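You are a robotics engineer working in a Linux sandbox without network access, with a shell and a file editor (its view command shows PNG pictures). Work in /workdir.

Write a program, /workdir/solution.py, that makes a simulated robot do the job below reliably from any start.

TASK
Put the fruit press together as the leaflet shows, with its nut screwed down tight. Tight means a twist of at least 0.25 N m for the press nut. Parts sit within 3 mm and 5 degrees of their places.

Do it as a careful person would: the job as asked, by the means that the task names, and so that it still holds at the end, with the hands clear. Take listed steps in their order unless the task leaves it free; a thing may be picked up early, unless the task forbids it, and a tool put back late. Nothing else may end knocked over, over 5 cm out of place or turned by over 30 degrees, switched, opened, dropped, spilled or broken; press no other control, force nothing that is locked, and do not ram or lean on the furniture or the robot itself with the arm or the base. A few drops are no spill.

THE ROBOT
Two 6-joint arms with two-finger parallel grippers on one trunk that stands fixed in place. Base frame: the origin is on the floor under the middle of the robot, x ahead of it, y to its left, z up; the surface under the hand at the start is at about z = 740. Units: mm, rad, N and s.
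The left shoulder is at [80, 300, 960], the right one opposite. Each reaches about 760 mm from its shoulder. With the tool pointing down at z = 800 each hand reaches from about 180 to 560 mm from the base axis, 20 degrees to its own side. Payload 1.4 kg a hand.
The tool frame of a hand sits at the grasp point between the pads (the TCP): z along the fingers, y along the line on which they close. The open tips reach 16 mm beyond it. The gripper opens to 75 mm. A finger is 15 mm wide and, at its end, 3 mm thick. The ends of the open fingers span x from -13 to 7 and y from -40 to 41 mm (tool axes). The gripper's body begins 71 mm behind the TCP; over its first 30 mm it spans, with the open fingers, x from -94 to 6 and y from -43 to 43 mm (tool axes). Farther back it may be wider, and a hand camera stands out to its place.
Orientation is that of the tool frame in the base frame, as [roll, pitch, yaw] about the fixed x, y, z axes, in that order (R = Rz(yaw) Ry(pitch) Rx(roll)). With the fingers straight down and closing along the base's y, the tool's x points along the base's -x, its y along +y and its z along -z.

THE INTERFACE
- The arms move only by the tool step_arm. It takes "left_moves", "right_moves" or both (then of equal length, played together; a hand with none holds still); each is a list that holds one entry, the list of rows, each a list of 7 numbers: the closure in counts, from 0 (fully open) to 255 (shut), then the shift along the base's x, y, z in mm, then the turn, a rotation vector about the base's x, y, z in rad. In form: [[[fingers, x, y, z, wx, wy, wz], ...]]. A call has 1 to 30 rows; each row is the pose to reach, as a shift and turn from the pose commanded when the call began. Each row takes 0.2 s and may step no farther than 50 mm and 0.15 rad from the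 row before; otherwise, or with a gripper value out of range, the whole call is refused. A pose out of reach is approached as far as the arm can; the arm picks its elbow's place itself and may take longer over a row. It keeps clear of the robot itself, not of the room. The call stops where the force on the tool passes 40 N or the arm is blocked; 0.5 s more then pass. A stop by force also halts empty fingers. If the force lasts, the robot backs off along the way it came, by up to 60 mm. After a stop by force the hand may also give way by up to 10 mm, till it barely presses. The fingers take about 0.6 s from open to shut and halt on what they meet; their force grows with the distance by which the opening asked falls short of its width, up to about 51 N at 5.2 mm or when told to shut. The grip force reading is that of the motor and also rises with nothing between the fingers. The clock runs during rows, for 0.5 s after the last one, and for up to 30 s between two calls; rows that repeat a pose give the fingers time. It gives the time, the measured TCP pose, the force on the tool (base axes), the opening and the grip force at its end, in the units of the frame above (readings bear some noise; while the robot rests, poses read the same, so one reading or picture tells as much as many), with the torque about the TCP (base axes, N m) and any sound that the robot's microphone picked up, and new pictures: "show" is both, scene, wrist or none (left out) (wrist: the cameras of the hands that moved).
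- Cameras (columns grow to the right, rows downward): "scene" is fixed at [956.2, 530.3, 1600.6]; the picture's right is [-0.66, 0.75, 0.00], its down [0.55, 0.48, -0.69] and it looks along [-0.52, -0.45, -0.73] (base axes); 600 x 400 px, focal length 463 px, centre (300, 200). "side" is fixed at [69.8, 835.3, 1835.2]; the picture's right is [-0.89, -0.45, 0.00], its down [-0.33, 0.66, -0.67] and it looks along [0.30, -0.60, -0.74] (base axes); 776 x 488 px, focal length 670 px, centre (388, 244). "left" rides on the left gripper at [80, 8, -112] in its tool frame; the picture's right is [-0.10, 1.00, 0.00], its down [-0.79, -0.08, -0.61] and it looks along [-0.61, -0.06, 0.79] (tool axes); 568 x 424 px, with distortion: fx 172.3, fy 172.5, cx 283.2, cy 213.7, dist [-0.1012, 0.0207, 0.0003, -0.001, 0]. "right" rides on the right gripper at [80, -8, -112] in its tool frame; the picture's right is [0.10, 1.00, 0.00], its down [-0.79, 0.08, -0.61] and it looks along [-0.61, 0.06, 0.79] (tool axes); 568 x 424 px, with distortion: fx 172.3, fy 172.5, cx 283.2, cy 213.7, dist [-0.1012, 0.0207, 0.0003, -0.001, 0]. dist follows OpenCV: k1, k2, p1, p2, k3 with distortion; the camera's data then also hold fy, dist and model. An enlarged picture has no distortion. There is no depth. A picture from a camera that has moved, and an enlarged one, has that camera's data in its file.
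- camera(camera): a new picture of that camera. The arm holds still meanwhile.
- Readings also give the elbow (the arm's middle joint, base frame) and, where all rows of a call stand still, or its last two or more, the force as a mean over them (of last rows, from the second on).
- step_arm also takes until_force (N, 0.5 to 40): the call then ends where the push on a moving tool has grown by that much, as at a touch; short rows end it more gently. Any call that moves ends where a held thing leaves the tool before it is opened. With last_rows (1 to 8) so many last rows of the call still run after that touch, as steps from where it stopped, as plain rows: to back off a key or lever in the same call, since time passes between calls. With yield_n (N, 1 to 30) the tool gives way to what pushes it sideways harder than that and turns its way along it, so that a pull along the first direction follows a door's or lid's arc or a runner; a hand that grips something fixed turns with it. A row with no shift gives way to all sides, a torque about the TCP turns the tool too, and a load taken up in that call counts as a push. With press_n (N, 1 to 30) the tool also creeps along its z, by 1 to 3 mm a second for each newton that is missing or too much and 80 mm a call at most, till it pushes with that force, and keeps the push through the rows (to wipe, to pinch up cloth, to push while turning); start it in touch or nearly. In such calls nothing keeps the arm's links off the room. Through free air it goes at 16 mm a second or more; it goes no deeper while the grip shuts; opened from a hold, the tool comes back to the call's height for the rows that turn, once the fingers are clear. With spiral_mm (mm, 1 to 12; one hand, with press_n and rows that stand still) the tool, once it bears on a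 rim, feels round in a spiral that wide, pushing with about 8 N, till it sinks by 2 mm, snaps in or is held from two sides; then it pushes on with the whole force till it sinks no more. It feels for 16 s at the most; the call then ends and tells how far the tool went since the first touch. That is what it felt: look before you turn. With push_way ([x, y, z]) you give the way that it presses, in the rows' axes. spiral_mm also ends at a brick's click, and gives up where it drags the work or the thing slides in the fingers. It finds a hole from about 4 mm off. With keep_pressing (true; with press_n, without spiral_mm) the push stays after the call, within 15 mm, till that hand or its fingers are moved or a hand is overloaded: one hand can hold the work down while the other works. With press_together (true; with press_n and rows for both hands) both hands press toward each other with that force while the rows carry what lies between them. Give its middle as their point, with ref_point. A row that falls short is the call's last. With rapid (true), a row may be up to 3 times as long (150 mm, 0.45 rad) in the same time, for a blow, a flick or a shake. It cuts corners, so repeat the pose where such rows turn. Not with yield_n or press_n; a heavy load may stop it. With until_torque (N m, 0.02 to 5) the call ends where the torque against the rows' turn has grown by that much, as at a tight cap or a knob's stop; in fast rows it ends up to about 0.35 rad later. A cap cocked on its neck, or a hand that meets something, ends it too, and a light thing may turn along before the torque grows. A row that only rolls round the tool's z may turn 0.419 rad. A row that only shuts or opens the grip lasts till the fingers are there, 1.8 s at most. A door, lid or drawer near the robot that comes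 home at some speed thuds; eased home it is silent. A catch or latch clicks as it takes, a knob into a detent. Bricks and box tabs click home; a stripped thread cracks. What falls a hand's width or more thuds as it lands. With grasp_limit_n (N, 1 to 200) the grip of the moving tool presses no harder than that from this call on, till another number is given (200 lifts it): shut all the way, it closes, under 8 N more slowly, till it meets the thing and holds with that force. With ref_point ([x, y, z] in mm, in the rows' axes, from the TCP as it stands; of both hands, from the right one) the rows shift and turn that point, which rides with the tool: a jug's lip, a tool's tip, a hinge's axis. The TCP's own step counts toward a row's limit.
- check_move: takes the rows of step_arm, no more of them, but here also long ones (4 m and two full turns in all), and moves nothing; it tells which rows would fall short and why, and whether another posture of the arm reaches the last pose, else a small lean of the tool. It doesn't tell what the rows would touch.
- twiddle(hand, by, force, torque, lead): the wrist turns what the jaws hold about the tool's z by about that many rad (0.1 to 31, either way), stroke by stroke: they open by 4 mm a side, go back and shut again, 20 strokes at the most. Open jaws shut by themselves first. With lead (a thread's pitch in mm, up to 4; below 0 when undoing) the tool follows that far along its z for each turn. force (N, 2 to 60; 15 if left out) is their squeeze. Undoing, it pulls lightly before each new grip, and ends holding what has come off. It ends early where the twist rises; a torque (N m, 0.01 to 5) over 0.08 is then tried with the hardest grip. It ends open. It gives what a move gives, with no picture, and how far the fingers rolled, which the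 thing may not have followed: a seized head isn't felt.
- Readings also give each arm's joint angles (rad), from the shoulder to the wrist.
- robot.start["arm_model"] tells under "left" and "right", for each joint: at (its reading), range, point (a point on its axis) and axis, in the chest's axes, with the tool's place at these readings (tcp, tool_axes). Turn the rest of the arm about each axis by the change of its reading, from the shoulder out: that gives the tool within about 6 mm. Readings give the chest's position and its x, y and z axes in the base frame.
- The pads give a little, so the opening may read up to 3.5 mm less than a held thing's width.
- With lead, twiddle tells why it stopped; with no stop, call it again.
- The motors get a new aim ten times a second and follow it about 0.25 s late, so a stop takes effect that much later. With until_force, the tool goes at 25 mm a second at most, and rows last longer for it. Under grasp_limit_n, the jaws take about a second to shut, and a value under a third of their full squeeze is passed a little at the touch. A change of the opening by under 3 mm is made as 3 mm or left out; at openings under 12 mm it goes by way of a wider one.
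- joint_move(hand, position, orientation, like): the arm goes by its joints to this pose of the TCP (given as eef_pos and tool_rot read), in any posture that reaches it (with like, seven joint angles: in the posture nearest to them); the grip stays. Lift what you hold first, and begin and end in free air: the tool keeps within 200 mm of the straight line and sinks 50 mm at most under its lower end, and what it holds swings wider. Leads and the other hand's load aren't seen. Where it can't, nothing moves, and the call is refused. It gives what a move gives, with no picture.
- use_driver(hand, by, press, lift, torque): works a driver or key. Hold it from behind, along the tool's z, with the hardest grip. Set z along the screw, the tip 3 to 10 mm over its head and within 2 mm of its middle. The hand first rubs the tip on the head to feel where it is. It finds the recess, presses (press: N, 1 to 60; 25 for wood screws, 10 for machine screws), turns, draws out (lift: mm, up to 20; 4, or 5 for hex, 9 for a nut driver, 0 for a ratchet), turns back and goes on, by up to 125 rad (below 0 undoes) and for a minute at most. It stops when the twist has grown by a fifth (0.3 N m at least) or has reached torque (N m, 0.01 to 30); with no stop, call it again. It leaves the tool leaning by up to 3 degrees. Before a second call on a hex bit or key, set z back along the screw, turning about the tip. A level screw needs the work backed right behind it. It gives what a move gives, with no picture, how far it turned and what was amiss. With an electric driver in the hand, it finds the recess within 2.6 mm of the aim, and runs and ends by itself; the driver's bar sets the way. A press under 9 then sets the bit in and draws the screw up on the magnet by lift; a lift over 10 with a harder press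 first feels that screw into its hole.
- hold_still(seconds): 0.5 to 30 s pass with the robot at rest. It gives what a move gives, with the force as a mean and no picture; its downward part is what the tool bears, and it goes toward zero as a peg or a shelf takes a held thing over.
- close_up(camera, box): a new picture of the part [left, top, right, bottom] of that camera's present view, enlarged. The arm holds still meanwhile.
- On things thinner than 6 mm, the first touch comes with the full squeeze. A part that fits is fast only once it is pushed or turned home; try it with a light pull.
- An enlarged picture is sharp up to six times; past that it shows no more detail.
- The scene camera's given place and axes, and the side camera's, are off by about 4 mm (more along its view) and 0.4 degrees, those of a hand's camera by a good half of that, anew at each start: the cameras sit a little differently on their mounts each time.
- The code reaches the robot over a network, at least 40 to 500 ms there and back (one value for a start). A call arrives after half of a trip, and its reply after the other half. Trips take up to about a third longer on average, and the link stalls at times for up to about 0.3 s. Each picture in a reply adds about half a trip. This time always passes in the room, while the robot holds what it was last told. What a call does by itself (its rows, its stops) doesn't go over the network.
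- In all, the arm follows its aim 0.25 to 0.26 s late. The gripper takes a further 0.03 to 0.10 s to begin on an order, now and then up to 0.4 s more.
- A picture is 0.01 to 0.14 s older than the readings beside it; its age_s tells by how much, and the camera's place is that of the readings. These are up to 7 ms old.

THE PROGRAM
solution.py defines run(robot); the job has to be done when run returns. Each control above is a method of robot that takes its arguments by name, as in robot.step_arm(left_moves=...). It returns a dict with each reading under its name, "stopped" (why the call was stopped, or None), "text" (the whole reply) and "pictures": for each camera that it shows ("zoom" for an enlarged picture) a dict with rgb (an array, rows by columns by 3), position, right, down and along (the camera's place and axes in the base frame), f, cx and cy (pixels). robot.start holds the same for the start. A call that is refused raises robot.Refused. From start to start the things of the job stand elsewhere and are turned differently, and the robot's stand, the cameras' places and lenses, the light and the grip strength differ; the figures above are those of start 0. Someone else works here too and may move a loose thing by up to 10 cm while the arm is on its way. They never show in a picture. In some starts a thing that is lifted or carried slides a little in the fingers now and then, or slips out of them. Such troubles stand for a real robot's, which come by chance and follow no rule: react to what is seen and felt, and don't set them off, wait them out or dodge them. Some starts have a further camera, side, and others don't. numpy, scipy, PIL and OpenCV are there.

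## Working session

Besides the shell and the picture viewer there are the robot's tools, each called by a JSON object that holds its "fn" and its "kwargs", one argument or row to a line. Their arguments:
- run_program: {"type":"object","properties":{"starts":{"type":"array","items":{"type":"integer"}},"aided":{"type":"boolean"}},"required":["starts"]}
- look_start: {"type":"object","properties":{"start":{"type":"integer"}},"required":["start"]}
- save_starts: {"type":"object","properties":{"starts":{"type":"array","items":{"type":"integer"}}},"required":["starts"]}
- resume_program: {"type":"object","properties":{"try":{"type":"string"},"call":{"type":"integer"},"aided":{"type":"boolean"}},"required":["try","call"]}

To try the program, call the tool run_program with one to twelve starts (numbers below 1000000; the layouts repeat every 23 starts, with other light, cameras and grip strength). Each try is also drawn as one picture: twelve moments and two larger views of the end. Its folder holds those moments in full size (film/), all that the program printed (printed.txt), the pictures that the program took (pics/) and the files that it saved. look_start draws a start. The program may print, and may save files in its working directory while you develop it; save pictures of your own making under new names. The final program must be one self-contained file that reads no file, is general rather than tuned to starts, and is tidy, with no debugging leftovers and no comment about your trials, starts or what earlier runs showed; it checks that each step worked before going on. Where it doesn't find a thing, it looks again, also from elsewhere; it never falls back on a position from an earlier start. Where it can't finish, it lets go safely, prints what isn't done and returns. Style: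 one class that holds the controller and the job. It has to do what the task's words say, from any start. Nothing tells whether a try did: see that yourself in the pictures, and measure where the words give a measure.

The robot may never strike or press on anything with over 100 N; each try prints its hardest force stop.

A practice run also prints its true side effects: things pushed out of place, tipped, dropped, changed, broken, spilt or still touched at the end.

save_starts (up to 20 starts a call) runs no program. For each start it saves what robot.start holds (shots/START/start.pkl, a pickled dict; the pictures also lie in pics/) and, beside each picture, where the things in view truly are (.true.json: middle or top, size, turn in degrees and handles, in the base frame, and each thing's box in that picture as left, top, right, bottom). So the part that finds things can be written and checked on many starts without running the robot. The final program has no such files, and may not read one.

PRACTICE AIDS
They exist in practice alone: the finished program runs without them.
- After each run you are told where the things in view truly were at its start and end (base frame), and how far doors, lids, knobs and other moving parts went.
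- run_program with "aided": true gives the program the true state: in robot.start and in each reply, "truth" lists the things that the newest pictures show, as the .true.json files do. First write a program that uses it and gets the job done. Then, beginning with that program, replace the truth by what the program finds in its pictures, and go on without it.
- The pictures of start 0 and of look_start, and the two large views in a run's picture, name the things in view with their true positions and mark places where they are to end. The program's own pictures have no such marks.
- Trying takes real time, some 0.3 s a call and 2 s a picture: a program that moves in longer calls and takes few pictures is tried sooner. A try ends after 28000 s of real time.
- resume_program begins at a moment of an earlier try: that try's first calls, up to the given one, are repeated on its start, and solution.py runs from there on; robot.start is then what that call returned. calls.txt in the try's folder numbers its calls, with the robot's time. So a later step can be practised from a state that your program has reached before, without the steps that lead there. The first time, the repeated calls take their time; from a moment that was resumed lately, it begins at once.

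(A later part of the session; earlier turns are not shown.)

```bash
cd /workdir/dev && cat kin.py vis.py
```

```text
import numpy as np
from scipy.spatial.transform import Rotation


def rot(v):
    v = np.asarray(v, float)
    a = np.sqrt(v @ v)
    if a < 1e-12:
        return np.eye(3)
    x, y, z = v / a
    K = np.array([[0, -z, y], [z, 0, -x], [-y, x, 0]])
    return np.eye(3) + np.sin(a) * K + (1 - np.cos(a)) * K @ K


def rotvec(R):
    return Rotation.from_matrix(R).as_rotvec()


def pose(p=(0, 0, 0), R=None):
    T = np.eye(4)
    T[:3, 3] = p
    if R is not None:
        T[:3, :3] = R
    return T


def inv(T):
    return pose(-T[:3, :3].T @ T[:3, 3], T[:3, :3].T)


def apply(T, P):
    return np.asarray(P, float) @ T[:3, :3].T + T[:3, 3]


def Rx(a): return rot([a, 0, 0])
def Ry(a): return rot([0, a, 0])
def Rz(a): return rot([0, 0, a])


def tool_R(yaw, lean, side=0.0):
    return Rz(yaw) @ Ry(-lean) @ Rx(side) @ np.diag([-1.0, 1, -1])


def read_pose(r, h):
    return pose(r[h + '_eef_pos'], Rotation.from_euler('xyz', r[h + '_tool_rot']).as_matrix())


def fk_poe(m, q, chest):
    T = np.eye(4)
    for i in (0, 1, 3, 4, 5, 6):
        R = rot(np.array(m['axis'][i]) / np.linalg.norm(m['axis'][i]) * (q[i] - m['at'][i]))
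        p = np.array(m['point'][i])
        T = T @ pose(p - R @ p, R)
    return pose(chest) @ T @ pose(m['tcp'], np.array(m['tool_axes']).T)


UPPER, FORE, WRIST = 264.0, 252.23, 74.0
TCP_FROM_WRIST = np.array([44.0, 0.0, 166.3])
FLIP = np.diag([-1.0, 1, -1])
SIGN = {'left': 1.0, 'right': -1.0}
Q_LOW = np.array([-2.5, -1.536, 0.24, -1.536, -1.536, -2.059])
Q_HIGH = np.array([2.5, 2.059, 3.054, 1.536, 1.536, 2.059])


def joints_of(r, h):
    q = r[h + '_joint angles']
    s = SIGN[h]
    return np.array([-s * q[0], q[1], q[3], q[4], s * (q[5] - np.pi / 2), s * q[6]])


def chain(h, q):
    A = Rz(q[0])
    e = A[:, 0]
    up = np.array([0, 0, 1.0])
    shoulder = np.array([60, 300 * SIGN[h], 960]) + 20 * e
    a, b, c = np.pi / 2 - q[1], 1.811 - q[1] - q[2], np.pi - q[1] - q[2] - q[3]
    elbow = shoulder + UPPER * (np.cos(a) * e + np.sin(a) * up)
    hinge = elbow + FORE * (np.cos(b) * e + np.sin(b) * up)
    wrist = hinge + WRIST * (np.sin(c) * e - np.cos(c) * up)
    B = A @ Ry(-c)
    R = B @ Rx(q[4]) @ Rz(q[5]) @ FLIP
    points = np.array([shoulder - 20 * e, shoulder, elbow, hinge, wrist, wrist])
    axes = np.array([up, A[:, 1], A[:, 1], A[:, 1], B[:, 0], -R[:, 2]])
    return pose(wrist + R @ TCP_FROM_WRIST, R), points, axes


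def fk(h, q):
    return chain(h, q)[0]


def ik(h, T):
    R = T[:3, :3]
    w = T[:3, 3] - R @ TCP_FROM_WRIST - [60, 300 * SIGN[h], 960]
    az = np.arctan2(w[1], w[0])
    M = Rz(-az) @ R @ FLIP
    side = np.arcsin(np.clip(-M[1, 2], -1, 1))
    lean = np.arctan2(-M[0, 2], M[2, 2])
    roll = np.arctan2(M[1, 0], M[1, 1])
    x = np.hypot(w[0], w[1]) - 20 - WRIST * np.sin(lean)
    z = w[2] + WRIST * np.cos(lean)
    d = np.hypot(x, z)
    slack = UPPER + FORE - d
    d = min(d, UPPER + FORE - 1e-3)
    bend = np.arccos(np.clip((d * d - UPPER ** 2 - FORE ** 2) / (2 * UPPER * FORE), -1, 1))
    a = np.arctan2(z, x) + np.arctan2(FORE * np.sin(bend), UPPER + FORE * np.cos(bend))
    q1 = np.pi / 2 - a
    q2 = 1.811 - q1 - (a - bend)
    return np.array([az, q1, q2, np.pi - q1 - q2 - lean, side, roll]), slack
import cv2

# Typical look of each material's upper face against the bench: log brightness, log red/green, log green/blue.
BENCH, RED, OAK, BEECH, PINE, STEEL, BLACK = range(7)
LOOKS = np.array([[0, 0, 0], [-0.45, 1.5, 0.1], [0.15, 0.42, 0.33], [0.5, 0.4, 0.55],
                  [0.4, 0.2, 0.55], [0.6, 0, 0.05], [-0.75, 0, 0]])
CHANNELS = np.array([[0.3, 0.6, 0.1], [1, -1, 0], [0, 1, -1]])
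TRUST = np.array([1.0, 4.0, 3.0])
MAX_FACES = 10


def unit(v):
    v = np.asarray(v, float)
    return v / np.maximum(np.linalg.norm(v, axis=-1, keepdims=True), 1e-12)


def level(xy, z):
    xy = np.asarray(xy, float)
    return np.column_stack([xy, np.full(len(xy), float(z))])


def rect(x0, x1, y0, y1):
    return [(x0, y0), (x1, y0), (x1, y1), (x0, y1)]


def loft(rings, look, step=3.0, edges=True):
    """A convex solid through stacked counter-clockwise polygons: its faces and points along its edges."""
    rings = np.array(rings, float)
    n = rings.shape[1]
    after = np.roll(rings, -1, 1)
    sides = unit(np.cross(after[:-1] - rings[1:], after[1:] - rings[:-1]))
    caps = [unit(np.cross(r - r.mean(0), np.roll(r, -1, 0) - r.mean(0)).sum(0)) for r in (rings[0], rings[-1])]
    bands = np.concatenate([np.tile(-caps[0], (1, n, 1)), sides, np.tile(caps[1], (1, n, 1))])
    corners = rings.reshape(-1, 3)
    normals = np.vstack([-caps[0], caps[1], sides.reshape(-1, 3)])
    normals = normals[np.sort(np.unique(normals.round(3) + 0.0, axis=0, return_index=True)[1])]
    lines = [(rings[k, i], after[k, i], bands[k, i], bands[k + 1, i]) for k in range(len(rings)) for i in range(n)]
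    lines += [(rings[k, i], rings[k + 1, i], sides[k, i - 1], sides[k, i]) for k in range(len(sides)) for i in range(n)]
    marks = []
    for a, b, n1, n2 in lines if edges else []:
        count = int(np.linalg.norm(b - a) / step + 0.4)
        marks += [[a + (b - a) * (j + 0.7) / (count + 0.4), unit(b - a), n1, n2] for j in range(count) if n1 @ n2 < 0.995]
    return dict(corners=[corners], planes=[np.column_stack([normals, (corners @ normals.T).max(0)])], looks=[look],
                marks=np.array(marks).reshape(-1, 4, 3), mark_looks=np.full(len(marks), look), rods=[])


def box(x0, x1, y0, y1, z0, z1, look, bevel=(0, 0, 0, 0), drop=None, **more):
    """A box; bevel narrows its top on the sides -x, +x, -y, +y."""
    foot = rect(x0, x1, y0, y1)
    if not any(bevel):
        return loft([level(foot, z0), level(foot, z1)], look, **more)
    top = rect(x0 + bevel[0], x1 - bevel[1], y0 + bevel[2], y1 - bevel[3])
    return loft([level(foot, z0), level(foot, z1 - (drop or max(bevel))), level(top, z1)], look, **more)


def lathe(profile, look, span=(0, 2 * np.pi), step=3.0):
    """A convex (radius, height) outline, counter-clockwise, turned about z."""
    profile = np.array(profile, float)
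    run = np.roll(profile, -1, 0) - profile
    out = unit(np.column_stack([run[:, 1], -run[:, 0]]))
    radius = profile[:, 0].max()

    def turned(rz, a):
        return np.stack(np.broadcast_arrays(rz[..., 0] * np.cos(a), rz[..., 0] * np.sin(a), rz[..., 1]), -1)

    cuts = np.linspace(*span, int(np.ceil((span[1] - span[0]) * np.sqrt(radius) / 1.7)) + 1)
    if profile[:, 0].min() > 0:
        pieces = [loft([turned(profile, b), turned(profile, a)], look, edges=False) for a, b in zip(cuts, cuts[1:])]
    else:
        cuts = np.linspace(0, 2 * np.pi, 12, endpoint=False)
        pieces = [loft([turned(p, cuts) for p in profile if p[0] > 0], look, edges=False)]
    shape = join(pieces)
    marks = []
    for i, p in enumerate(profile):
        count = int(p[0] * (span[1] - span[0]) / step)
        a = span[0] + (span[1] - span[0]) * (np.arange(count) + 0.5) / max(count, 1)
        marks.append(np.stack([turned(p, a), turned(np.array([1.0, 0]), a + np.pi / 2),
                               turned(out[i - 1], a), turned(out[i], a)], 1))
        if out[i, 0] > 0.3 and span[1] - span[0] > 3:
            count = int(np.linalg.norm(run[i]) / step + 0.4)
            shape['rods'] += [(np.eye(4), p + run[i] * (j + 0.7) / (count + 0.4), out[i], look) for j in range(count)]
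    shape['marks'] = np.concatenate(marks)
    shape['mark_looks'] = np.full(len(shape['marks']), look)
    return shape


def moved(shape, T):
    R, p = T[:3, :3], T[:3, 3]
    marks = shape['marks'] @ R.T
    marks[:, 0] += p
    planes = [np.column_stack([f[:, :3] @ R.T, f[:, 3] + f[:, :3] @ R.T @ p]) for f in shape['planes']]
    return dict(corners=[apply(T, c) for c in shape['corners']], planes=planes, looks=shape['looks'], marks=marks,
                mark_looks=shape['mark_looks'], rods=[(T @ r[0],) + r[1:] for r in shape['rods']])


def join(shapes):
    shape = {k: sum((list(s[k]) for s in shapes), []) for k in ('corners', 'planes', 'looks', 'rods')}
    shape.update({k: np.concatenate([s[k] for s in shapes]) for k in ('marks', 'mark_looks')})
    return shape


def packed(shape):
    """The solids of a shape as arrays: faces, middles and bounding radii."""
    if 'packed' not in shape:
        most = max(len(f) for f in shape['planes'])
        faces = np.array([np.vstack([f] + [f[:1]] * (most - len(f))) for f in shape['planes']])
        middles = np.array([(c.min(0) + c.max(0)) / 2 for c in shape['corners']])
        radii = np.array([np.linalg.norm(c - m, axis=1).max() for c, m in zip(shape['corners'], middles)])
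        shape['packed'] = faces, middles, radii
    return shape['packed']


def cast(shape, eye, rays):
    """Distance, face normal and look of what unit rays from the eye first hit."""
    faces, middles, radii = packed(shape)
    reach, normal, look = np.full(len(rays), np.inf), np.zeros((len(rays), 3)), np.zeros(len(rays), int)
    to = middles - eye
    i, k = np.nonzero((to ** 2).sum(1) - np.maximum(rays @ to.T, 0) ** 2 < radii ** 2)
    slope = np.einsum('nfc,nc->nf', faces[k, :, :3], rays[i])
    slope[np.abs(slope) < 1e-9] = 1e-9
    t = (faces[:, :, 3] - faces[:, :, :3] @ eye)[k] / slope
    enter = np.where(slope < 0, t, -np.inf)
    face = enter.argmax(1)
    enter = enter.max(1, initial=-np.inf)
    hits = np.nonzero((enter > 0) & (enter < np.where(slope > 0, t, np.inf).min(1, initial=np.inf)))[0]
    hits = hits[np.argsort(-enter[hits])]
    reach[i[hits]], normal[i[hits]] = enter[hits], faces[k[hits], face[hits], :3]
    look[i[hits]] = np.array(shape['looks'])[k[hits]]
    return reach, normal, look


def outline_marks(shape, eye):
    """Edge marks of a shape, with those on the outlines of its round sides as seen from the eye."""
    marks, looks = [shape['marks']], [shape['mark_looks']]
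    for T, (r, z), (nr, nz), look in shape['rods']:
        e = apply(inv(T), eye)
        c = (r * nr + (z - e[2]) * nz) / (nr * np.hypot(e[0], e[1]) + 1e-9)
        for way in (1, -1) if abs(c) < 1 else ():
            a, b = np.arctan2(e[1], e[0]) + way * np.arccos(c), way * 0.3
            mark = np.array([[r * np.cos(a), r * np.sin(a), z], [-nz * np.cos(a), -nz * np.sin(a), nr],
                             [nr * np.cos(a - b), nr * np.sin(a - b), nz], [nr * np.cos(a + b), nr * np.sin(a + b), nz]])
            mark = mark @ T[:3, :3].T
            mark[0] += T[:3, 3]
            marks.append(mark[None])
            looks.append([look])
    return np.concatenate(marks), np.concatenate(looks)


def prepare(picture):
    """A picture as a pinhole view: colours, lens and the camera's given pose."""
    rgb, f = picture['rgb'], picture['f']
    if picture.get('dist') is not None:
        K = np.array([[f, 0, picture['cx'] - 0.5], [0, picture['fy'], picture['cy'] - 0.5], [0, 0, 1]])
        straight = K.copy()
        straight[1, 1] = f
        rgb = cv2.undistort(rgb, K, np.array(picture['dist'], float), None, straight)
    axes = np.column_stack([picture['right'], picture['down'], picture['along']])
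    return dict(rgb=cv2.GaussianBlur(rgb.astype(np.float32), (0, 0), 0.7), f=f,
                c=np.array([picture['cx'], picture['cy']]) - 0.5,
                given=pose(picture['position'], Rotation.from_matrix(axes).as_matrix()))


def project(view, camera, points):
    P = apply(inv(camera), points)
    depth = np.maximum(P[..., 2:], 1e-3)
    return view['c'] + view['f'] * P[..., :2] / depth, P[..., 2]


def sample(image, uv):
    flat = uv.reshape(-1, 2).astype(np.float32)
    padded = np.vstack([flat, np.zeros((-len(flat) % 1000 + 1000, 2), np.float32)]).reshape(-1, 1000, 2)
    got = cv2.remap(image, padded, None, cv2.INTER_LINEAR, borderMode=cv2.BORDER_REPLICATE)
    return got.reshape(-1, *image.shape[2:])[:len(flat)].reshape(uv.shape[:-1] + image.shape[2:])


def visible_edges(view, camera, shape, T, world):
    """The marks of a shape at pose T that the camera sees among the (shape, pose) pairs of the world."""
    eye = camera[:3, 3]
    marks, looks = outline_marks(shape, apply(inv(T), eye))
    index = np.arange(len(marks))
    P = apply(T, marks[:, 0])
    tangent, n1, n2 = (marks[:, k] @ T[:3, :3].T for k in (1, 2, 3))
    ray = unit(P - eye)
    f1, f2 = -(n1 * ray).sum(1), -(n2 * ray).sum(1)
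    swap = (f2 > f1)[:, None]
    n1, n2, f1, f2 = np.where(swap, n2, n1), np.where(swap, n1, n2), np.maximum(f1, f2), np.minimum(f1, f2)
    uv, depth = project(view, camera, P)
    size = np.array(view['rgb'].shape[1::-1])
    keep = (f1 > 0.02) & (depth > 20) & (uv > 4).all(1) & (uv < size - 5).all(1)
    keep &= (np.abs((tangent * ray).sum(1)) < 0.97) & (((n1 * n2).sum(1) < 0.8) | (f2 < 0))
    index, P, tangent, n1, n2, f2, ray, looks = (a[keep] for a in (index, P, tangent, n1, n2, f2, ray, looks))
    beyond = np.cross(tangent, n1)
    beyond *= np.sign((beyond * n2).sum(1, keepdims=True))
    across = unit(np.cross(tangent, ray))
    across *= np.sign((across * beyond).sum(1, keepdims=True))
    aim = P + 0.5 * np.where((f2 > 0)[:, None], unit(n1 + n2), across) - eye
    length, aim = np.linalg.norm(aim, axis=1), unit(aim)
    reach = np.where(aim[:, 2] < 0, (BENCH_Z - eye[2]) / np.minimum(aim[:, 2], -1e-6), np.inf)
    reach = np.maximum(reach, length)
    normal, look = np.tile([0, 0, 1.0], (len(P), 1)), np.full(len(P), BENCH)
    for other, S in world:
        t, n, l = cast(other, apply(inv(S), eye), aim @ S[:3, :3])
        nearer = t < reach
        reach[nearer], normal[nearer], look[nearer] = t[nearer], n[nearer] @ S[:3, :3].T, l[nearer]
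    crease = f2 > 0.03
    normal[crease], look[crease] = n2[crease], looks[crease]
    change = LOOKS[look] - LOOKS[looks]
    change[:, 0] += 0.6 * (np.maximum(normal[:, 2], -0.3) - np.maximum(n1[:, 2], -0.3))
    strength = np.sqrt((change ** 2) @ TRUST)
    keep = (reach > length - np.where(crease, 0.3, 1.6)) & (strength > 0.2)
    P, across, tangent = P[keep], across[keep], tangent[keep]
    uv = project(view, camera, P)[0]
    along = unit(project(view, camera, P + 0.5 * tangent)[0] - uv)
    way = along[:, ::-1] * [1, -1]
    way *= np.sign((way * (project(view, camera, P + 0.5 * across)[0] - uv)).sum(1, keepdims=True))
    weights = (change[keep] * TRUST / strength[keep, None]) @ CHANNELS
    return dict(index=index[keep], local=marks[index[keep], 0], uv=uv, way=way, weights=weights, strength=strength[keep])


def edge_profiles(view, edges, span):
    """How well each place within span pixels across each edge shows the expected change of colour (0 to 1)."""
    offsets = np.arange(-span - 1, span + 2)
    way = edges['way'][:, None]
    line = edges['uv'][:, None] + offsets[:, None] * way
    colours = sum(sample(view['rgb'], line + s * way[..., ::-1] * [1, -1]) for s in (-2, 0, 2)) / 3
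    mean = cv2.blur(colours, (13, 1), borderType=cv2.BORDER_REPLICATE)[:, 1:-1] + 12
    slope = np.einsum('nkc,nc->nk', (colours[:, 2:] - colours[:, :-2]) / mean, edges['weights'])
    slope = np.maximum(slope, 0) / (0.1 + 0.15 * edges['strength'][:, None])
    return slope
```

```bash
cd /workdir/dev && cat shapes0.py fit0.py ba.py load.py exp_base.py
```

```text
from types import SimpleNamespace as NS
BENCH_Z = 740.0
def only(shape, keep):
    shape=dict(shape); shape['marks']=shape['marks'][keep]; shape['mark_looks']=shape['mark_looks'][keep]; return shape
BASE_DIM=dict(Ro=104,Rob=99,Ri=100,Rib=96,bot=36,floor=40,rim=62,sp_o=18,sp_i=15,sp_x=136,sp_top=62,sl_a=110,sl_b=113.5,sl_c=118.5,sl_d=122,sl_y=10,sl_top=62,
  iw0=59,iw1=62,ow0=74,ow1=77,iww=11,oww=12,wtop=62,ch=1.5,chd=2.5,d0=64,d1=74,dw0=2.5,dw1=5.5,dch=1.2,dtop=62,rib_w=1.5,rib_h=48,rib0=10,sr=8,stop=160,stip=165,stipr=3,thr=95,fo=130,fw=14,fh=4)
def base_shape(D,step=3.0):
    d=NS(**D); S=[]
    gap=0.165
    S.append(lathe([(d.Rib,d.floor),(d.Rob-2,d.bot),(d.Rob,d.bot),(d.Ro,d.rim),(d.Ri,d.rim)],RED,span=(-np.pi+gap,np.pi-gap),step=4))
    m=S[-1]['marks']; r=np.hypot(m[:,0,0],m[:,0,1]); low=np.abs(m[:,0,2]-d.floor)<1e-6
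    m[low,2]=m[low,3]*0+[0,0,1]; m[low,3]=-m[low,0]*[1,1,0]/r[low,None]
    # floor-wall line: shown as an edge of the wall
    m[low,2]=m[low,3]; m[low,3]=[0,0,-1]
    S[-1]=only(S[-1],np.abs(r-(d.Rob-2))>1e-6)
    a=np.linspace(0,2*np.pi,24,endpoint=False); disc=np.column_stack([np.cos(a),np.sin(a)])*(d.Rob-0.5)
    S.append(loft([level(disc,d.bot),level(disc,d.floor)],RED,edges=False))
    S.append(box(-d.sp_x,-95,-d.sp_o+.1,d.sp_o-.1,d.bot,d.floor,RED))
    for s in (0,1):
        def yy(a,b): return (a,b) if s else (-b,-a)
        S.append(box(-d.sp_x,-98,*yy(d.sp_i,d.sp_o),d.floor,d.sp_top,RED))
        S.append(box(-d.sl_b,-d.sl_a,*yy(d.sl_y,d.sp_i),d.floor,d.sl_top,RED))
        S.append(box(-d.sl_d,-d.sl_c,*yy(d.sl_y,d.sp_i),d.floor,d.sl_top,RED))
        S.append(box(-d.rib_w,d.rib_w,*yy(d.rib0,58),d.floor,d.rib_h,RED))
    pocket=join([box(d.iw0,d.iw1,-d.iww,d.iww,d.floor,d.wtop,RED,bevel=(0,d.ch,0,0),drop=d.chd),box(d.ow0,d.ow1,-d.oww,d.oww,d.floor,d.wtop,RED,bevel=(d.ch,0,0,0),drop=d.chd)])
    f=[(d.d0,-d.dw0),(d.d1,-d.dw1),(d.d1,d.dw1),(d.d0,d.dw0)]; t=[(x,y-np.sign(y)*d.dch) for x,y in f]
    div=loft([level(f,d.floor),level(f,d.dtop-d.chd),level(t,d.dtop)],RED)
    for k in range(10):
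        S.append(moved(pocket,pose(R=Rz(np.radians(18+36*k))))); S.append(moved(div,pose(R=Rz(np.radians(36*k)))))
    for k in range(3):
        foot=box(95,d.fo,-d.fw,d.fw,0,d.fh,RED); foot=only(foot,foot['marks'][:,0,0]>110)
        S.append(moved(foot,pose(R=Rz(np.radians(120*k)))))
    S.append(lathe([(0,d.thr),(d.sr,d.thr),(d.sr,d.stop),(d.stipr,d.stip),(0,d.stip)],STEEL))
    low=lathe([(0,d.floor),(d.sr,d.floor),(d.sr,d.thr),(0,d.thr)],RED); low['rods']=[]; S.append(only(low,slice(0,0)))
    return join(S)
def twist(T, x):
    """Pose T shifted by x[:3] and turned by x[3:] about its own origin, in base axes."""
    return pose(T[:3, 3] + x[:3], rot(x[3:]) @ T[:3, :3])
def point_jacobian(view, camera, P, way):
    Q = apply(inv(camera), P)
    g = np.column_stack([way, -(way * Q[:, :2]).sum(1) / Q[:, 2]]) * (view['f'] / Q[:, 2:])
    return g @ camera[:3, :3].T
def peaks(slope):
    n=slope.shape[1]; span=n//2
    a,b,c=slope[:,:-2],slope[:,1:-1],slope[:,2:]
    is_=(b>=a)&(b>c)&(b>0.15)
    off=np.arange(-span+1,span)+np.clip(0.5*(a-c)/np.minimum(a-2*b+c,-1e-6),-.5,.5)
    return off,np.where(is_,b**2/(b**2+0.5),0)
def assign(off,score,pred,sig):
    w=score*np.exp(-0.5*((off-pred[:,None])/sig)**2)
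    tot=w.sum(1)
    return (w*off).sum(1)/np.maximum(tot,1e-9), tot/(tot+0.15)
def fit_cam(view,cam,shape,T,world,sched=((24,(10,7,5)),(12,(5,3,2)),(6,(2,1.5,1,1))),prior=(20,0.1)):
    c0=cam.copy()
    for span,sigs in sched:
        E=visible_edges(view,cam,shape,T,world)
        off,sc=peaks(edge_profiles(view,E,span)); P=apply(T,E['local'])
        for sig in sigs:
            for it in range(3):
                pred=((project(view,cam,P)[0]-E['uv'])*E['way']).sum(1)
                tgt,w=assign(off,sc,pred,sig)
                g=point_jacobian(view,cam,P,E['way']); J=-np.hstack([g,np.cross(P-cam[:3,3],g)])
                L=np.diag(np.repeat(1/np.array(prior)**2,3)); x0=np.r_[cam[:3,3]-c0[:3,3],rotvec(cam[:3,:3]@c0[:3,:3].T)]
                W=w/sig**2/4
                x=np.linalg.solve(J.T@(J*W[:,None])+L,J.T@(W*(tgt-pred))-L@x0); cam=twist(cam,x*1.3)
    pred=((project(view,cam,P)[0]-E['uv'])*E['way']).sum(1); tgt,w=assign(off,sc,pred,1.2)
    E.update(res=tgt-pred,w=w,target=E['uv']+tgt[:,None]*E['way'])
    return cam,E
def shift_search(view,E,rad,step=2):
    prof=edge_profiles(view,E,int(rad*1.42)+2); prof=prof**2/(prof**2+0.5); prof=cv2.GaussianBlur(prof,(9,1),1.5); m=prof.shape[1]//2
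    g=np.arange(-rad,rad+1,step); S=np.stack(np.meshgrid(g,g),-1).reshape(-1,2)
    k=np.rint(E['way']@S.T).astype(int)+m
    sc=np.take_along_axis(prof,k,1).mean(0); return S[sc.argmax()],sc.max()
def draw(view,cam,items,world,k=2,gamma=0.7):
    im=(255*(view['rgb']/255)**gamma).astype(np.uint8); im=cv2.resize(im,None,fx=k,fy=k,interpolation=cv2.INTER_CUBIC)
    for shape,T in items:
        E=visible_edges(view,cam,shape,T,world)
        for uv,w in zip(E['uv'],E['way']):
            p=(uv+0.5)*k-0.5; t=w[::-1]*[1,-1]*1.5
            cv2.line(im,tuple(np.rint((p-t)*16).astype(int)),tuple(np.rint((p+t)*16).astype(int)),(0,255,255),1,cv2.LINE_AA,4)
    return im
import scipy.linalg as sla
def bundle(make,D,obs,cams,objs,free,sched,extra=lambda o:[],dsig=3.0,verbose=True):
    """obs: dict(view,cam(key),obj(key)); cams[key]=dict(T,T0,sig); objs[key]=dict(T,T0,sig(6))"""
    D=dict(D); D0=dict(D); ix={}; n=len(free)
    for k in cams: ix['c',k]=n; n+=6
    for k in objs: ix['o',k]=n; n+=6
    for span,sig in sched:
        S=make(D); Sd=[make({**D,k:D[k]+1e-4}) for k in free]
        H=np.zeros((n,n)); b=np.zeros(n); st=[]
        for o in obs:
            v=o['view']; cam=cams[o['cam']]['T']; T=objs[o['obj']]['T']
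            E=visible_edges(v,cam,S,T,[(S,T)]+extra(o))
            if len(E['uv'])<5: continue
            off,sc=peaks(edge_profiles(v,E,span)); tgt,w=assign(off,sc,np.zeros(len(off)),sig)
            P=apply(T,E['local']); g=point_jacobian(v,cam,P,E['way']); eye=apply(inv(T),cam[:3,3])
            gl=g@T[:3,:3]; Js=[]
            for s2 in Sd:
                m=outline_marks(s2,eye)[0] if len(S['rods'])<300 and any(abs(a[1]-b_[1]).max()>0 for a,b_ in zip(s2['rods'],S['rods'])) else None
                if m is None: m=outline_marks(S,eye)[0].copy() if S['rods'] else S['marks'].copy(); ok_=len(s2['marks'])==len(S['marks']); m[:len(S['marks'])]=s2['marks'] if ok_ else S['marks']
                try: dj=((m[E['index'],0]-E['local'])*gl).sum(1)/1e-4
                except IndexError: dj=np.zeros(len(gl))
                if np.abs(dj).max()>200: dj*=0
                Js.append(dj)
            J=np.hstack([np.array(Js).T.reshape(len(g),-1),-g,-np.cross(P-cam[:3,3],g),g,np.cross(P-T[:3,3],g)])
            idx=np.r_[np.arange(len(free)),ix['c',o['cam']]+np.arange(6),ix['o',o['obj']]+np.arange(6)]
            W=w/sig**2/4; H[np.ix_(idx,idx)]+=J.T@(J*W[:,None]); b[idx]+=J.T@(W*tgt)
            o['w']=w.mean(); o['rms']=np.sqrt((w*tgt**2).sum()/w.sum()); st.append((o['w'],o['rms']))
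        for i,k in enumerate(free): H[i,i]+=1/dsig**2; b[i]-=(D[k]-D0[k])/dsig**2
        for tag,G in(('c',cams),('o',objs)):
            for k,c in G.items():
                i=ix[tag,k]; L=1/np.array(c['sig'],float)**2; x0=np.r_[c['T'][:3,3]-c['T0'][:3,3],rotvec(c['T'][:3,:3]@c['T0'][:3,:3].T)]
                H[np.arange(i,i+6),np.arange(i,i+6)]+=L; b[i:i+6]-=L*x0
        x=np.linalg.solve(H,b)
        for i,k in enumerate(free): D[k]+=x[i]
        for tag,G in(('c',cams),('o',objs)):
            for k,c in G.items(): c['T']=twist(c['T'],x[ix[tag,k]:ix[tag,k]+6])
        if verbose: print(span,sig,np.mean(st,0),flush=True)
    sd=np.sqrt(np.diag(np.linalg.inv(H))[:len(free)])
    print(', '.join(f'{k}={D[k]:.2f}({s:.2f})' for k,s in zip(free,sd)))
    return D
def coarse(v,cam,S,T,world,rad=44):
    best=None
    for roll in (-0.04,0,0.04):
        c=cam@pose(R=Rz(roll)); E=visible_edges(v,c,S,T,world); sh,sc=shift_search(v,E,rad)
        a=unit(np.r_[(E['uv'].mean(0)-v['c'])/v['f'],1]); b=unit(np.r_[(E['uv'].mean(0)+sh-v['c'])/v['f'],1])
        c=c@pose(R=rot(np.cross(b,a))); c,E=fit_cam(v,c,S,T,world)
        if best is None or E['w'].mean()>best[1]['w'].mean(): best=c,E
    return best
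import pickle, time, sys, os
import numpy as np
from PIL import Image
np.set_printoptions(precision=2,suppress=True,linewidth=170)
for _f in ('kin','vis','shapes0','fit0','ba'): exec(compile(open(f'/workdir/dev/{_f}.py').read(),f'/workdir/dev/{_f}.py','exec'))
def save(ims,name='pics/a.png',cols=2):
    h=max(i.shape[0] for i in ims); w=max(i.shape[1] for i in ims); rows=(len(ims)+cols-1)//cols
    W=np.zeros((h*rows,w*cols,3),np.uint8)
    for k,i in enumerate(ims): W[(k//cols)*h:(k//cols)*h+i.shape[0],(k%cols)*w:(k%cols)*w+i.shape[1]]=i
    Image.fromarray(W).save('/workdir/'+name)
import pickle, time, cv2
from PIL import Image
class Dev:
    def __init__(s, robot):
        s.robot=robot; s.r=robot.start; s.log=open('log.txt','w'); s.rec=[]
        s.cmd={h:read_pose(s.r,h) for h in SIGN}; s.grip={h:0 for h in SIGN}; s.t0=time.time()
    def say(s,*a): print(*a,file=s.log,flush=True)
    def now(s,h): return read_pose(s.r,h)
    def rows(s,h,Ts,**kw):
        for i in range(0,len(Ts),30):
            C=s.cmd[h]; part=Ts[i:i+30]
            rows=[[int(s.grip[h]),*map(float,T[:3,3]-C[:3,3]),*map(float,rotvec(T[:3,:3]@C[:3,:3].T))] for T in part]
            s.r=s.robot.step_arm(**{h+'_moves':[rows]},**kw); s.cmd[h]=part[-1]
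            if s.r['stopped']: s.say('STOP',s.r['text']); return False
        return True
    def steps(s,f,mm=35,rad=0.12):
        n=1
        while True:
            u=np.linspace(0,1,n+1); u=0.5*u+0.5*(3*u**2-2*u**3)
            Ts=[f(x) for x in u]
            if all(np.linalg.norm(a[:3,3]-b[:3,3])<=mm and np.linalg.norm(rotvec(a[:3,:3]@b[:3,:3].T))<=rad for a,b in zip(Ts,Ts[1:])): return Ts[1:]
            n+=1
    def line(s,h,T,mm=35,hold=0,**kw):
        C=s.cmd[h]; w=rotvec(T[:3,:3]@C[:3,:3].T)
        Ts=s.steps(lambda u:pose(C[:3,3]+u*(T[:3,3]-C[:3,3]),rot(u*w)@C[:3,:3]),mm)
        return s.rows(h,Ts+[T]*hold,**kw)
    def jmove(s,h,T,hold=0,**kw):
        a,b=ik(h,s.cmd[h])[0],ik(h,T)[0]
        return s.rows(h,s.steps(lambda u:fk(h,a+u*(b-a)))+[T]*hold,**kw)
    def keep(s,name,p,h=None):
        s.rec.append(dict(name=name,pic=p,hand=h,r={k:v for k,v in s.r.items() if k not in('pictures','arm_model')},cmd=dict(s.cmd)))
        if p is not None: Image.fromarray(p['rgb']).save(name+'.png')
    def dump(s):
        pickle.dump(s.rec,open('rec.pkl','wb')); s.say('real',time.time()-s.t0)
    def proj(s,p,X):
        d=np.array(X)-p['position']; z=d@p['along']; x,y=d@p['right']/z,d@p['down']/z
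        k=1
        if 'dist' in p and p['dist'] is not None: r2=x*x+y*y; k=1+p['dist'][0]*r2+p['dist'][1]*r2*r2
        return np.array([p['cx']+p['f']*x*k,p['cy']+p['f']*y*k]),z
    def zoom(s,cam,X,size,name):
        p=dict(s.robot.start['pictures'][cam]); H,W=p['rgb'].shape[:2]
        if cam in SIGN:
            D=s.now(cam)@inv(read_pose(s.robot.start,cam)); p['position']=apply(D,p['position'])
            for k in('right','down','along'): p[k]=D[:3,:3]@p[k]
        c,z=s.proj(p,X); hh=np.clip(size*p['f']/z/2,H/12,H/2); w=hh*W/H
        c[0]=np.clip(c[0],w,W-w); c[1]=np.clip(c[1],hh,H-hh)
        box=[float(c[0]-w),float(c[1]-hh),float(c[0]+w),float(c[1]+hh)]
        q=s.robot.close_up(camera=cam,box=box)['pictures']['zoom']; q['box']=box
        s.keep(name,q,cam if cam in SIGN else None); return q
    def shot(s,cam,name):
        q=s.robot.camera(camera=cam)['pictures'][cam]; s.keep(name,q,cam if cam in SIGN else None); return q
def ok(h,T):
    q,sl=ik(h,T); return sl>6 and np.all(q>Q_LOW+.05) and np.all(q<Q_HIGH-.05)
```

```bash
cd /workdir/dev && cat e2.py t2.py t4.py t5.py t6.py mont.py; ls /workdir/runs/005_start0 /workdir/runs/004_start0 /workdir/runs/006_start12; cat /workdir/shots/0/pics/*scene.true.json | head -c 1500
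```

```text
def run(robot):
    D=Dev(robot); T=robot.start['truth']; k=int([t for t in T if t['name']=='steel hoop'][0]['centre'][0])
    B={645:(518,-51),687:(521,-48),660:(520,-49)}[k]; B=np.array([*B,800.])
    px={645:[(277,256),(403,293)],687:[(393,220),(446,229)],660:[(391,229),(450,222)]}[k]
    p=robot.start['pictures']['scene']
    def back(u,v,z):
        d=p['along']+(u-p['cx'])/p['f']*p['right']+(v-p['cy'])/p['f']*p['down']; return p['position']+d*(z-p['position'][2])/d[2]
    strainer,nut=back(*px[0],765),back(*px[1],758); D.say(strainer,nut)
    park={h:pose([250,SIGN[h]*500,1000],tool_R(SIGN[h]*0.7,0.2)) for h in SIGN}
    for h in SIGN: D.line(h,park[h])
    for cam in('scene','side'):
        D.zoom(cam,strainer,100,cam+'_strainer'); D.zoom(cam,nut,100,cam+'_nut')
    def look(h,X,size,name,views,zmin):
        az=np.arctan2(X[1]-300*SIGN[h],X[0]-60)
        for i,(dy,lean,ang) in enumerate(views):
            R=tool_R(az+dy,lean); d=R@np.array([-np.sin(ang),0,np.cos(ang)])
            for dist in range(90,500,5):
                c=X-d*dist; P=c-R@np.array([80,8*SIGN[h],-112])
                if P[2]>zmin and c[2]>zmin: break
            if not ok(h,pose(P,R)): D.say('skip',name,i); continue
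            D.jmove(h,pose(P+[0,0,15],R)); D.line(h,pose(P,R)); D.zoom(h,X,size,f'{name}{i}')
    def C(name,i=0): return np.array([t for t in T if t['name']==name][i]['centre'])
    V=[(0,0.2,0.0),(0.9,0.4,0.25),(-0.9,0.4,0.25),(0,0.7,0.2)]
    h='right'
    look(h,B+[-15,-60,0],50,'pocket',V,925); look(h,B+[-115,0,0],50,'spout',V,925)
    look(h,C('half plate',1),130,'plate',V,875); look(h,C('press block',0),130,'block',V,880); look(h,C('oak stave',7),230,'rack',V,885)
    look(h,C('oak stave',7)+[0,0,20],70,'stave',V[1:3],885)
    # hysteresis
    T0=pose([470,-110,950],tool_R(0.6,0.5)); D.jmove(h,T0); q0=ik(h,T0)[0]
    for a in [*np.arange(0,1.6,.15),*np.arange(1.5,-1.6,-.15),*np.arange(-1.5,1.6,.3)]:
        D.rows(h,[fk(h,q0+np.radians(a)*np.array([.6,1,-1,1,1,1]))]); D.say('%.2f'%a,np.round(np.degrees(ik(h,D.now(h))[0]-q0)/[.6,1,-1,1,1,1],2),D.r[h+'_ft_force'])
    D.jmove(h,park[h])
    h='left'
    look(h,strainer,70,'strainer',V,885); look(h,nut,130,'nut',V,875); look(h,C('thrust collar'),80,'collar',V,880); look(h,C('steel hoop'),200,'hoop',[(0,.6,0.1),(0,1.0,0.3),(.7,.6,.3)],885)
    for h in SIGN:
        D.jmove(h,pose([400,SIGN[h]*480,900],tool_R(SIGN[h]*0.7,0.0)))
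        for g in (0,120,200,255):
            D.grip[h]=g; D.rows(h,[D.cmd[h]]*2); D.say(g,D.r[h+'_opening'],D.r[h+'_grasp_force'])
            D.zoom(h,apply(D.now(h),[-10,0,-15]),130,f'{h}_fing{g}')
            if g in(0,255):
                for cam in('scene','side'): D.zoom(cam,apply(D.now(h),[-20,0,-60]),260,f'{h}_{cam}_hand{g}')
    D.dump()
exec(open('/workdir/dev/load.py').read())
S=base_shape(BASE_DIM); obs=[];cams={};objs={}
guess={0:(520,-63),3:(515,-60),12:(530,-40)}
for s in (0,3,12):
    rec=pickle.load(open(f'runs/004_start{s}/rec.pkl','rb')); o3=pickle.load(open(f'runs/003_start{s}/out.pkl','rb'))
    v=prepare(rec[1]['pic']); best=None
    for yaw in np.radians(np.arange(-20,21,4)):
        T=pose([*guess[s],740],Rz(yaw)); E=visible_edges(v,v['given'],S,T,[(S,T)]); sh,sc=shift_search(v,E,70,3)
        if best is None or sc>best[0]: best=sc,yaw,sh
    T=pose([*guess[s],740],Rz(best[1])); c=v['given']; uv=project(v,c,T[:3,3]+[0,0,55])[0]+best[2]; d=c[:3,:3]@np.r_[(uv-v['c'])/v['f'],1]
    T[:2,3]=(c[:3,3]+d*(795-c[2,3])/d[2])[:2]; print(s,best,T[:3,3])
    objs[s]=dict(T=T,T0=T,sig=[30,30,.01,1e-5,1e-5,.2])
    for r in rec:
        if 'grip' in r['name'] or 'wide' in r['name']: continue
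        v=prepare(r['pic']); fixed=r['hand'] is None
        cam,E=coarse(v,v['given'],S,T,[(S,T)])
        key=(s,r['name']); print(r['name'],'%.2f'%E['w'].mean(),end='; ')
        if E['w'].mean()<0.45: continue
        cams[key]=dict(T=cam,T0=v['given'],sig=[4]*3+[.005]*3 if fixed else [100]*3+[1]*3); obs.append(dict(view=v,cam=key,obj=s,rec=r))
        if fixed:
            for n in('baseA','baseB'): obs.append(dict(view=prepare(o3['pics'][r['name'][:-4]+n]),cam=key,obj=s))
pickle.dump((obs,cams,objs),open('/tmp/b.pkl','wb'))
exec(open('/workdir/dev/load.py').read())
obs,cams,objs,D=pickle.load(open('/tmp/b2.pkl','rb'))
data={}
for o in obs:
    r=o.get('rec')
    if r is None or r['hand'] is None: continue
    h=r['hand']; s=o['obj']; Tr=read_pose(r['r'],h); given=o['view']['given']; true=cams[o['cam']]['T']
    M=inv(Tr)@given; Tt=true@inv(M); q=joints_of(r['r'],h); qc=ik(h,r['cmd'][h])[0]
    data.setdefault((s,h),[]).append(dict(q=q,qc=qc,Tr=Tr,Tt=Tt,M=M,name=r['name'],w=o['w']))
pickle.dump(data,open('/tmp/kin.pkl','wb'))
for k in [(0,'right'),(3,'left'),(12,'right')]:
    print(k,objs[k[0]]['T'][:3,3])
    for d in data[k]:
        print(d['name'][-2:],'q',np.degrees(d['q']).round(0),'dp',(d['Tt'][:3,3]-d['Tr'][:3,3]).round(1),'dr',np.degrees(rotvec(d['Tt'][:3,:3]@d['Tr'][:3,:3].T)).round(1),'dq',np.degrees(ik(k[1],d['Tt'])[0]-d['q']).round(1),'q-qc',np.degrees(d['q']-d['qc']).round(2))
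exec(open('/workdir/dev/load.py').read())
from scipy.optimize import least_squares
data=pickle.load(open('/tmp/kin.pkl','rb'))
def grav(h,q):
    T,P,A=chain(h,q)
    ms=[(1.47,(P[1]+P[2])/2,1),(0.98,(P[2]+P[3])/2,2),(0.47,P[3]*.4+P[4]*.6,3),(0.4,P[4],4),(0.75,apply(T,[-44,0,-100]),5)]
    return np.array([sum(np.cross(c-P[j],[0,0,-9.81e-3*m])@A[j] for m,c,k in ms if k>=j) for j in range(6)])
def model(h,d,x,use):
    dq=x[:6].copy()
    dq[1:]+=x[12:17]*d['g'][1:]
    dq+=x[17:23]*np.tanh((d['qc']-d['q'])/0.003)
    dq+=x[29:35]*(d['q']-np.radians([0,35,65,50,0,0]))
    q=ik(h,d['Tr'])[0]
    T=fk(h,q+dq)@d['M']@pose(x[6:9],rot(x[9:12]))
    c=np.array([520,-50,800.]); return pose(c+x[23:26],rot(x[26:29]))@pose(-c)@T
SIG=np.r_[[.05]*6,[2.5]*3,[.005]*3,[.01]*5,[.005]*6,[4,4,.5],[1e-3,1e-3,.005],[.03]*6]
for name,use in [('off+mount',range(12)),('+base',[*range(12),*range(23,29)]),('+base+grav',[*range(17),*range(23,29)]),('+base+back',[*range(12),*range(17,29)]),('+grav+back',range(29)),('all',range(35))]:
    use=list(use); print(name)
    for (s,h),ds in data.items():
        for d in ds: d['g']=grav(h,d['q'])
        def full(z): x=np.zeros(35); x[use]=z*SIG[use]; return x
        def err(x):
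            out=[]
            for d in ds:
                C=model(h,d,x,use); Ct=d['Tt']@d['M']; B=np.array([520,-50,800.])
                out.append(np.r_[apply(Ct@inv(C),B)-B,np.degrees(rotvec(Ct[:3,:3]@C[:3,:3].T))])
            return np.array(out)
        r=least_squares(lambda z:np.r_[(err(full(z))/[.3,.3,.3,.1,.1,.1]).ravel(),z],np.zeros(len(use)),loss='soft_l1'); x=full(r.x)
        print('  ',s,h,'rms',np.sqrt((err(x)**2).mean(0)),'dq',np.degrees(x[:6]).round(1),'mnt',x[6:9].round(1),np.degrees(x[9:12]).round(1), *(['g',np.degrees(x[12:17]),'bl',np.degrees(x[17:23]),'B',x[23:26].round(1)] if name=='+grav+back' else []))
print(grav('left',np.radians([0,35,65,50,20,30])))
exec(open('/workdir/dev/load.py').read())
rec={r['name']:r for r in pickle.load(open('runs/006_start12/rec.pkl','rb'))}
ims=[]
for name,axis,rng,k in(('front255',1,(-75,75,-125,25),3.4),('sideA255',0,(-120,30,-125,25),3.4),('front0',1,(-75,75,-125,25),3.4),('frontwide',1,(-150,150,-275,25),1.7),('sideAwide',0,(-170,130,-275,25),1.7),('sideB0',0,(-120,30,-125,25),3.4)):
    r=rec[name]; v=prepare(r['pic']); T=read_pose(r['r'],'left')
    a,z=np.meshgrid(np.arange(rng[0],rng[1],1/k),np.arange(rng[2],rng[3],1/k)); P=np.zeros(a.shape+(3,)); P[...,axis]=a; P[...,2]=z
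    if axis==1: P[...,0]=-20
    im=sample(v['rgb'],project(v,v['given'],apply(T,P))[0]); im=(255*(im/255)**.5).astype(np.uint8)[:510,:510].copy()
    st=20 if k>2 else 40
    for x in range(-160,160,st):
        for y in range(-280,30,st):
            c=(int((x-rng[0])*k),int((y-rng[2])*k)); cv2.circle(im,c,1,(255,0,0) if x==0 or y==0 else (0,255,255),-1)
        cv2.putText(im,str(x),(int((x-rng[0])*k)-10,10),0,.35,(0,0,255))
    for y in range(-280,30,st): cv2.putText(im,str(y),(0,int((y-rng[2])*k)+3),0,.35,(0,0,255))
    ims.append(im)
save(ims,'pics/m4.png',3)
import sys
from PIL import Image, ImageDraw
def mont(files,out,cols=3,w=600,gamma=1.0):
    import os; files=[f for f in files if os.path.exists(f)]
    ims=[Image.open(f).convert('RGB') for f in files]
    ims=[im.resize((w,int(im.height*w/im.width)),Image.LANCZOS) for im in ims]
    h=max(i.height for i in ims); rows=(len(ims)+cols-1)//cols
    W=Image.new('RGB',(w*cols,h*rows))
    for i,(im,f) in enumerate(zip(ims,files)):
        if gamma!=1: im=im.point(lambda v:255*(v/255)**gamma)
        ImageDraw.Draw(im).text((3,3),f[-34:],fill=(255,255,0))
        W.paste(im,((i%cols)*w,(i//cols)*h))
    W.save(out)
if __name__=='__main__':
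    a=sys.argv
    mont(a[5:],a[1],int(a[2]),int(a[3]),float(a[4]))
/workdir/runs/004_start0:
calls.txt
film
film.png
left_00.png
left_01.png
left_02.png
left_03.png
left_04.png
left_05.png
left_06.png
left_07.png
left_08.png
left_09.png
left_10.png
left_11.png
left_12.png
left_13.png
left_14.png
left_15.png
left_grip0.png
left_grip1.png
left_grip2.png
left_wide0.png
left_wide1.png
log.txt
pics
printed.txt
rec.pkl
right_00.png
right_01.png
right_02.png
right_03.png
right_04.png
right_05.png
right_06.png
right_07.png
right_08.png
right_09.png
right_10.png
right_11.png
right_12.png
right_13.png
right_14.png
right_15.png
right_grip0.png
right_grip1.png
right_grip2.png
right_wide0.png
right_wide1.png
scene_base.png
side_base.png
solution.py

/workdir/runs/005_start0:
block3.png
calls.txt
collar0.png
collar1.png
collar2.png
collar3.png
film
film.png
hoop0.png
hoop1.png
hoop2.png
left_fing0.png
left_fing120.png
left_fing200.png
left_fing255.png
left_scene_hand0.png
left_scene_hand255.png
left_side_hand0.png
left_side_hand255.png
log.txt
nut0.png
nut1.png
nut2.png
nut3.png
pics
plate0.png
plate1.png
plate2.png
plate3.png
pocket1.png
pocket2.png
pocket3.png
printed.txt
rack1.png
rack2.png
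rack3.png
rec.pkl
right_fing0.png
right_fing120.png
right_fing200.png
right_fing255.png
right_scene_hand0.png
right_scene_hand255.png
right_side_hand0.png
right_side_hand255.png
scene_nut.png
scene_strainer.png
side_nut.png
side_strainer.png
solution.py
spout0.png
spout1.png
spout2.png
spout3.png
stave0.png
stave1.png
strainer1.png
strainer2.png
strainer3.png

/workdir/runs/006_start12:
calls.txt
film
film.png
front0.png
front255.png
frontwide.png
leaf0.png
leaf1.png
leaf2.png
leaf3.png
leaf4.png
leaf5.png
leafwide.png
log.txt
pics
printed.txt
rec.pkl
sideA0.png
sideA255.png
sideAwide.png
sideB0.png
sideB255.png
sideBwide.png
solution.py
{"time_s": 0.0, "things": [{"name": "oak stave", "centre": [504.0, 329.0, 798.0], "size": [10.0, 33.0, 100.0], "yaw": -90.0, "tilt": 0, "foot_top_z": [748.0, 848.0], "box": [362, 285, 382, 323]}, {"name": "oak stave", "centre": [504.0, 287.0, 798.0], "size": [10.0, 33.0, 100.0], "yaw": -90.0, "tilt": 0, "foot_top_z": [748.0, 848.0], "box": [345, 272, 364, 311]}, {"name": "oak stave", "centre": [504.0, 245.0, 798.0], "size": [10.0, 33.0, 100.0], "yaw": -90.0, "tilt": 0, "foot_top_z": [748.0, 848.0], "box": [329, 261, 346, 298]}, {"name": "oak stave", "centre": [504.0, 203.0, 798.0], "size": [10.0, 33.0, 100.0], "yaw": -90.0, "tilt": 0, "foot_top_z": [748.0, 848.0], "box": [314, 250, 330, 287]}, {"name": "oak stave", "centre": [504.0, 161.0, 798.0], "size": [10.0, 33.0, 100.0], "yaw": -90.0, "tilt": 0, "foot_top_z": [748.0, 848.0], "box": [299, 239, 314, 276]}, {"name": "oak stave", "centre": [530.0, -174.0, 798.0], "size": [10.0, 33.0, 100.0], "yaw": -96.0, "tilt": 0, "foot_top_z": [748.0, 848.0], "box": [184, 172, 202, 205]}, {"name": "oak stave", "centre": [526.0, -216.0, 798.0], "size": [10.0, 33.0, 100.0], "yaw": -96.0, "tilt": 0, "foot_top_z":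 [748.0, 848.0], "box": [174, 164, 190, 196]}, {"name": "oak stave", "centre": [522.0, -257.0, 798.0], "size": [10.0, 33.0, 100.0], "yaw": -96.0, "tilt": 0, "foot_top_z": [748.0, 848.0], "box": [165, 155, 181, 187]}, {"name": "oak stave", "centre": [518.0, -299.0, 798.0], "size": [10.0, 33.0, 100.0], "yaw": -96.0, "tilt": 0, "foot_to
```

View /workdir/start0/pics/000_scene.png

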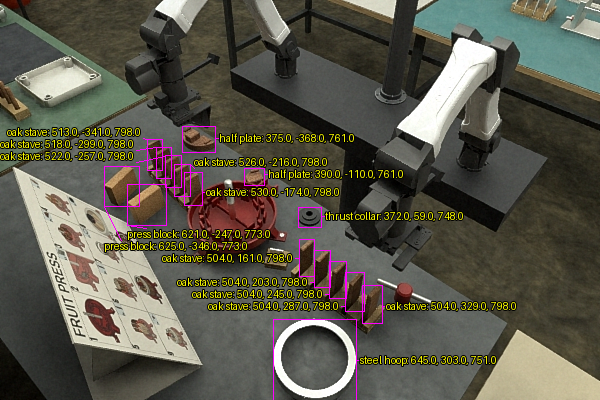

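View /workdir/runs/006_start12/leaf3.png

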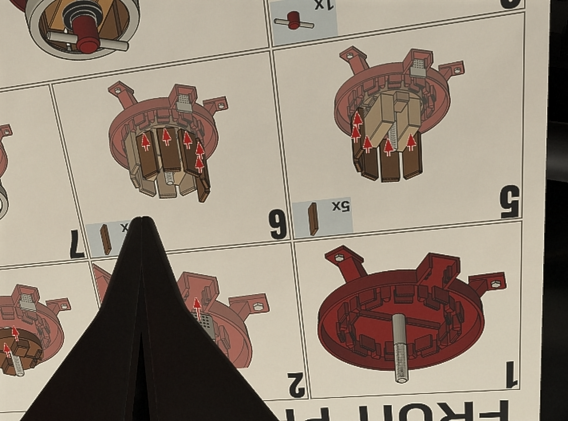

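```bash
cd /workdir && python dev/mont.py pics/c2_a.png 3 520 0.75 runs/005_start0/{plate0,plate1,plate3,rack1,stave0,block3,pocket1,spout1,spout0}.png && python dev/mont.py pics/c2_b.png 3 520 0.75 runs/005_start0/{strainer1,strainer2,strainer3,nut0,nut1,nut3,collar1,hoop1,hoop0}.png
```

```text
(no output)
```

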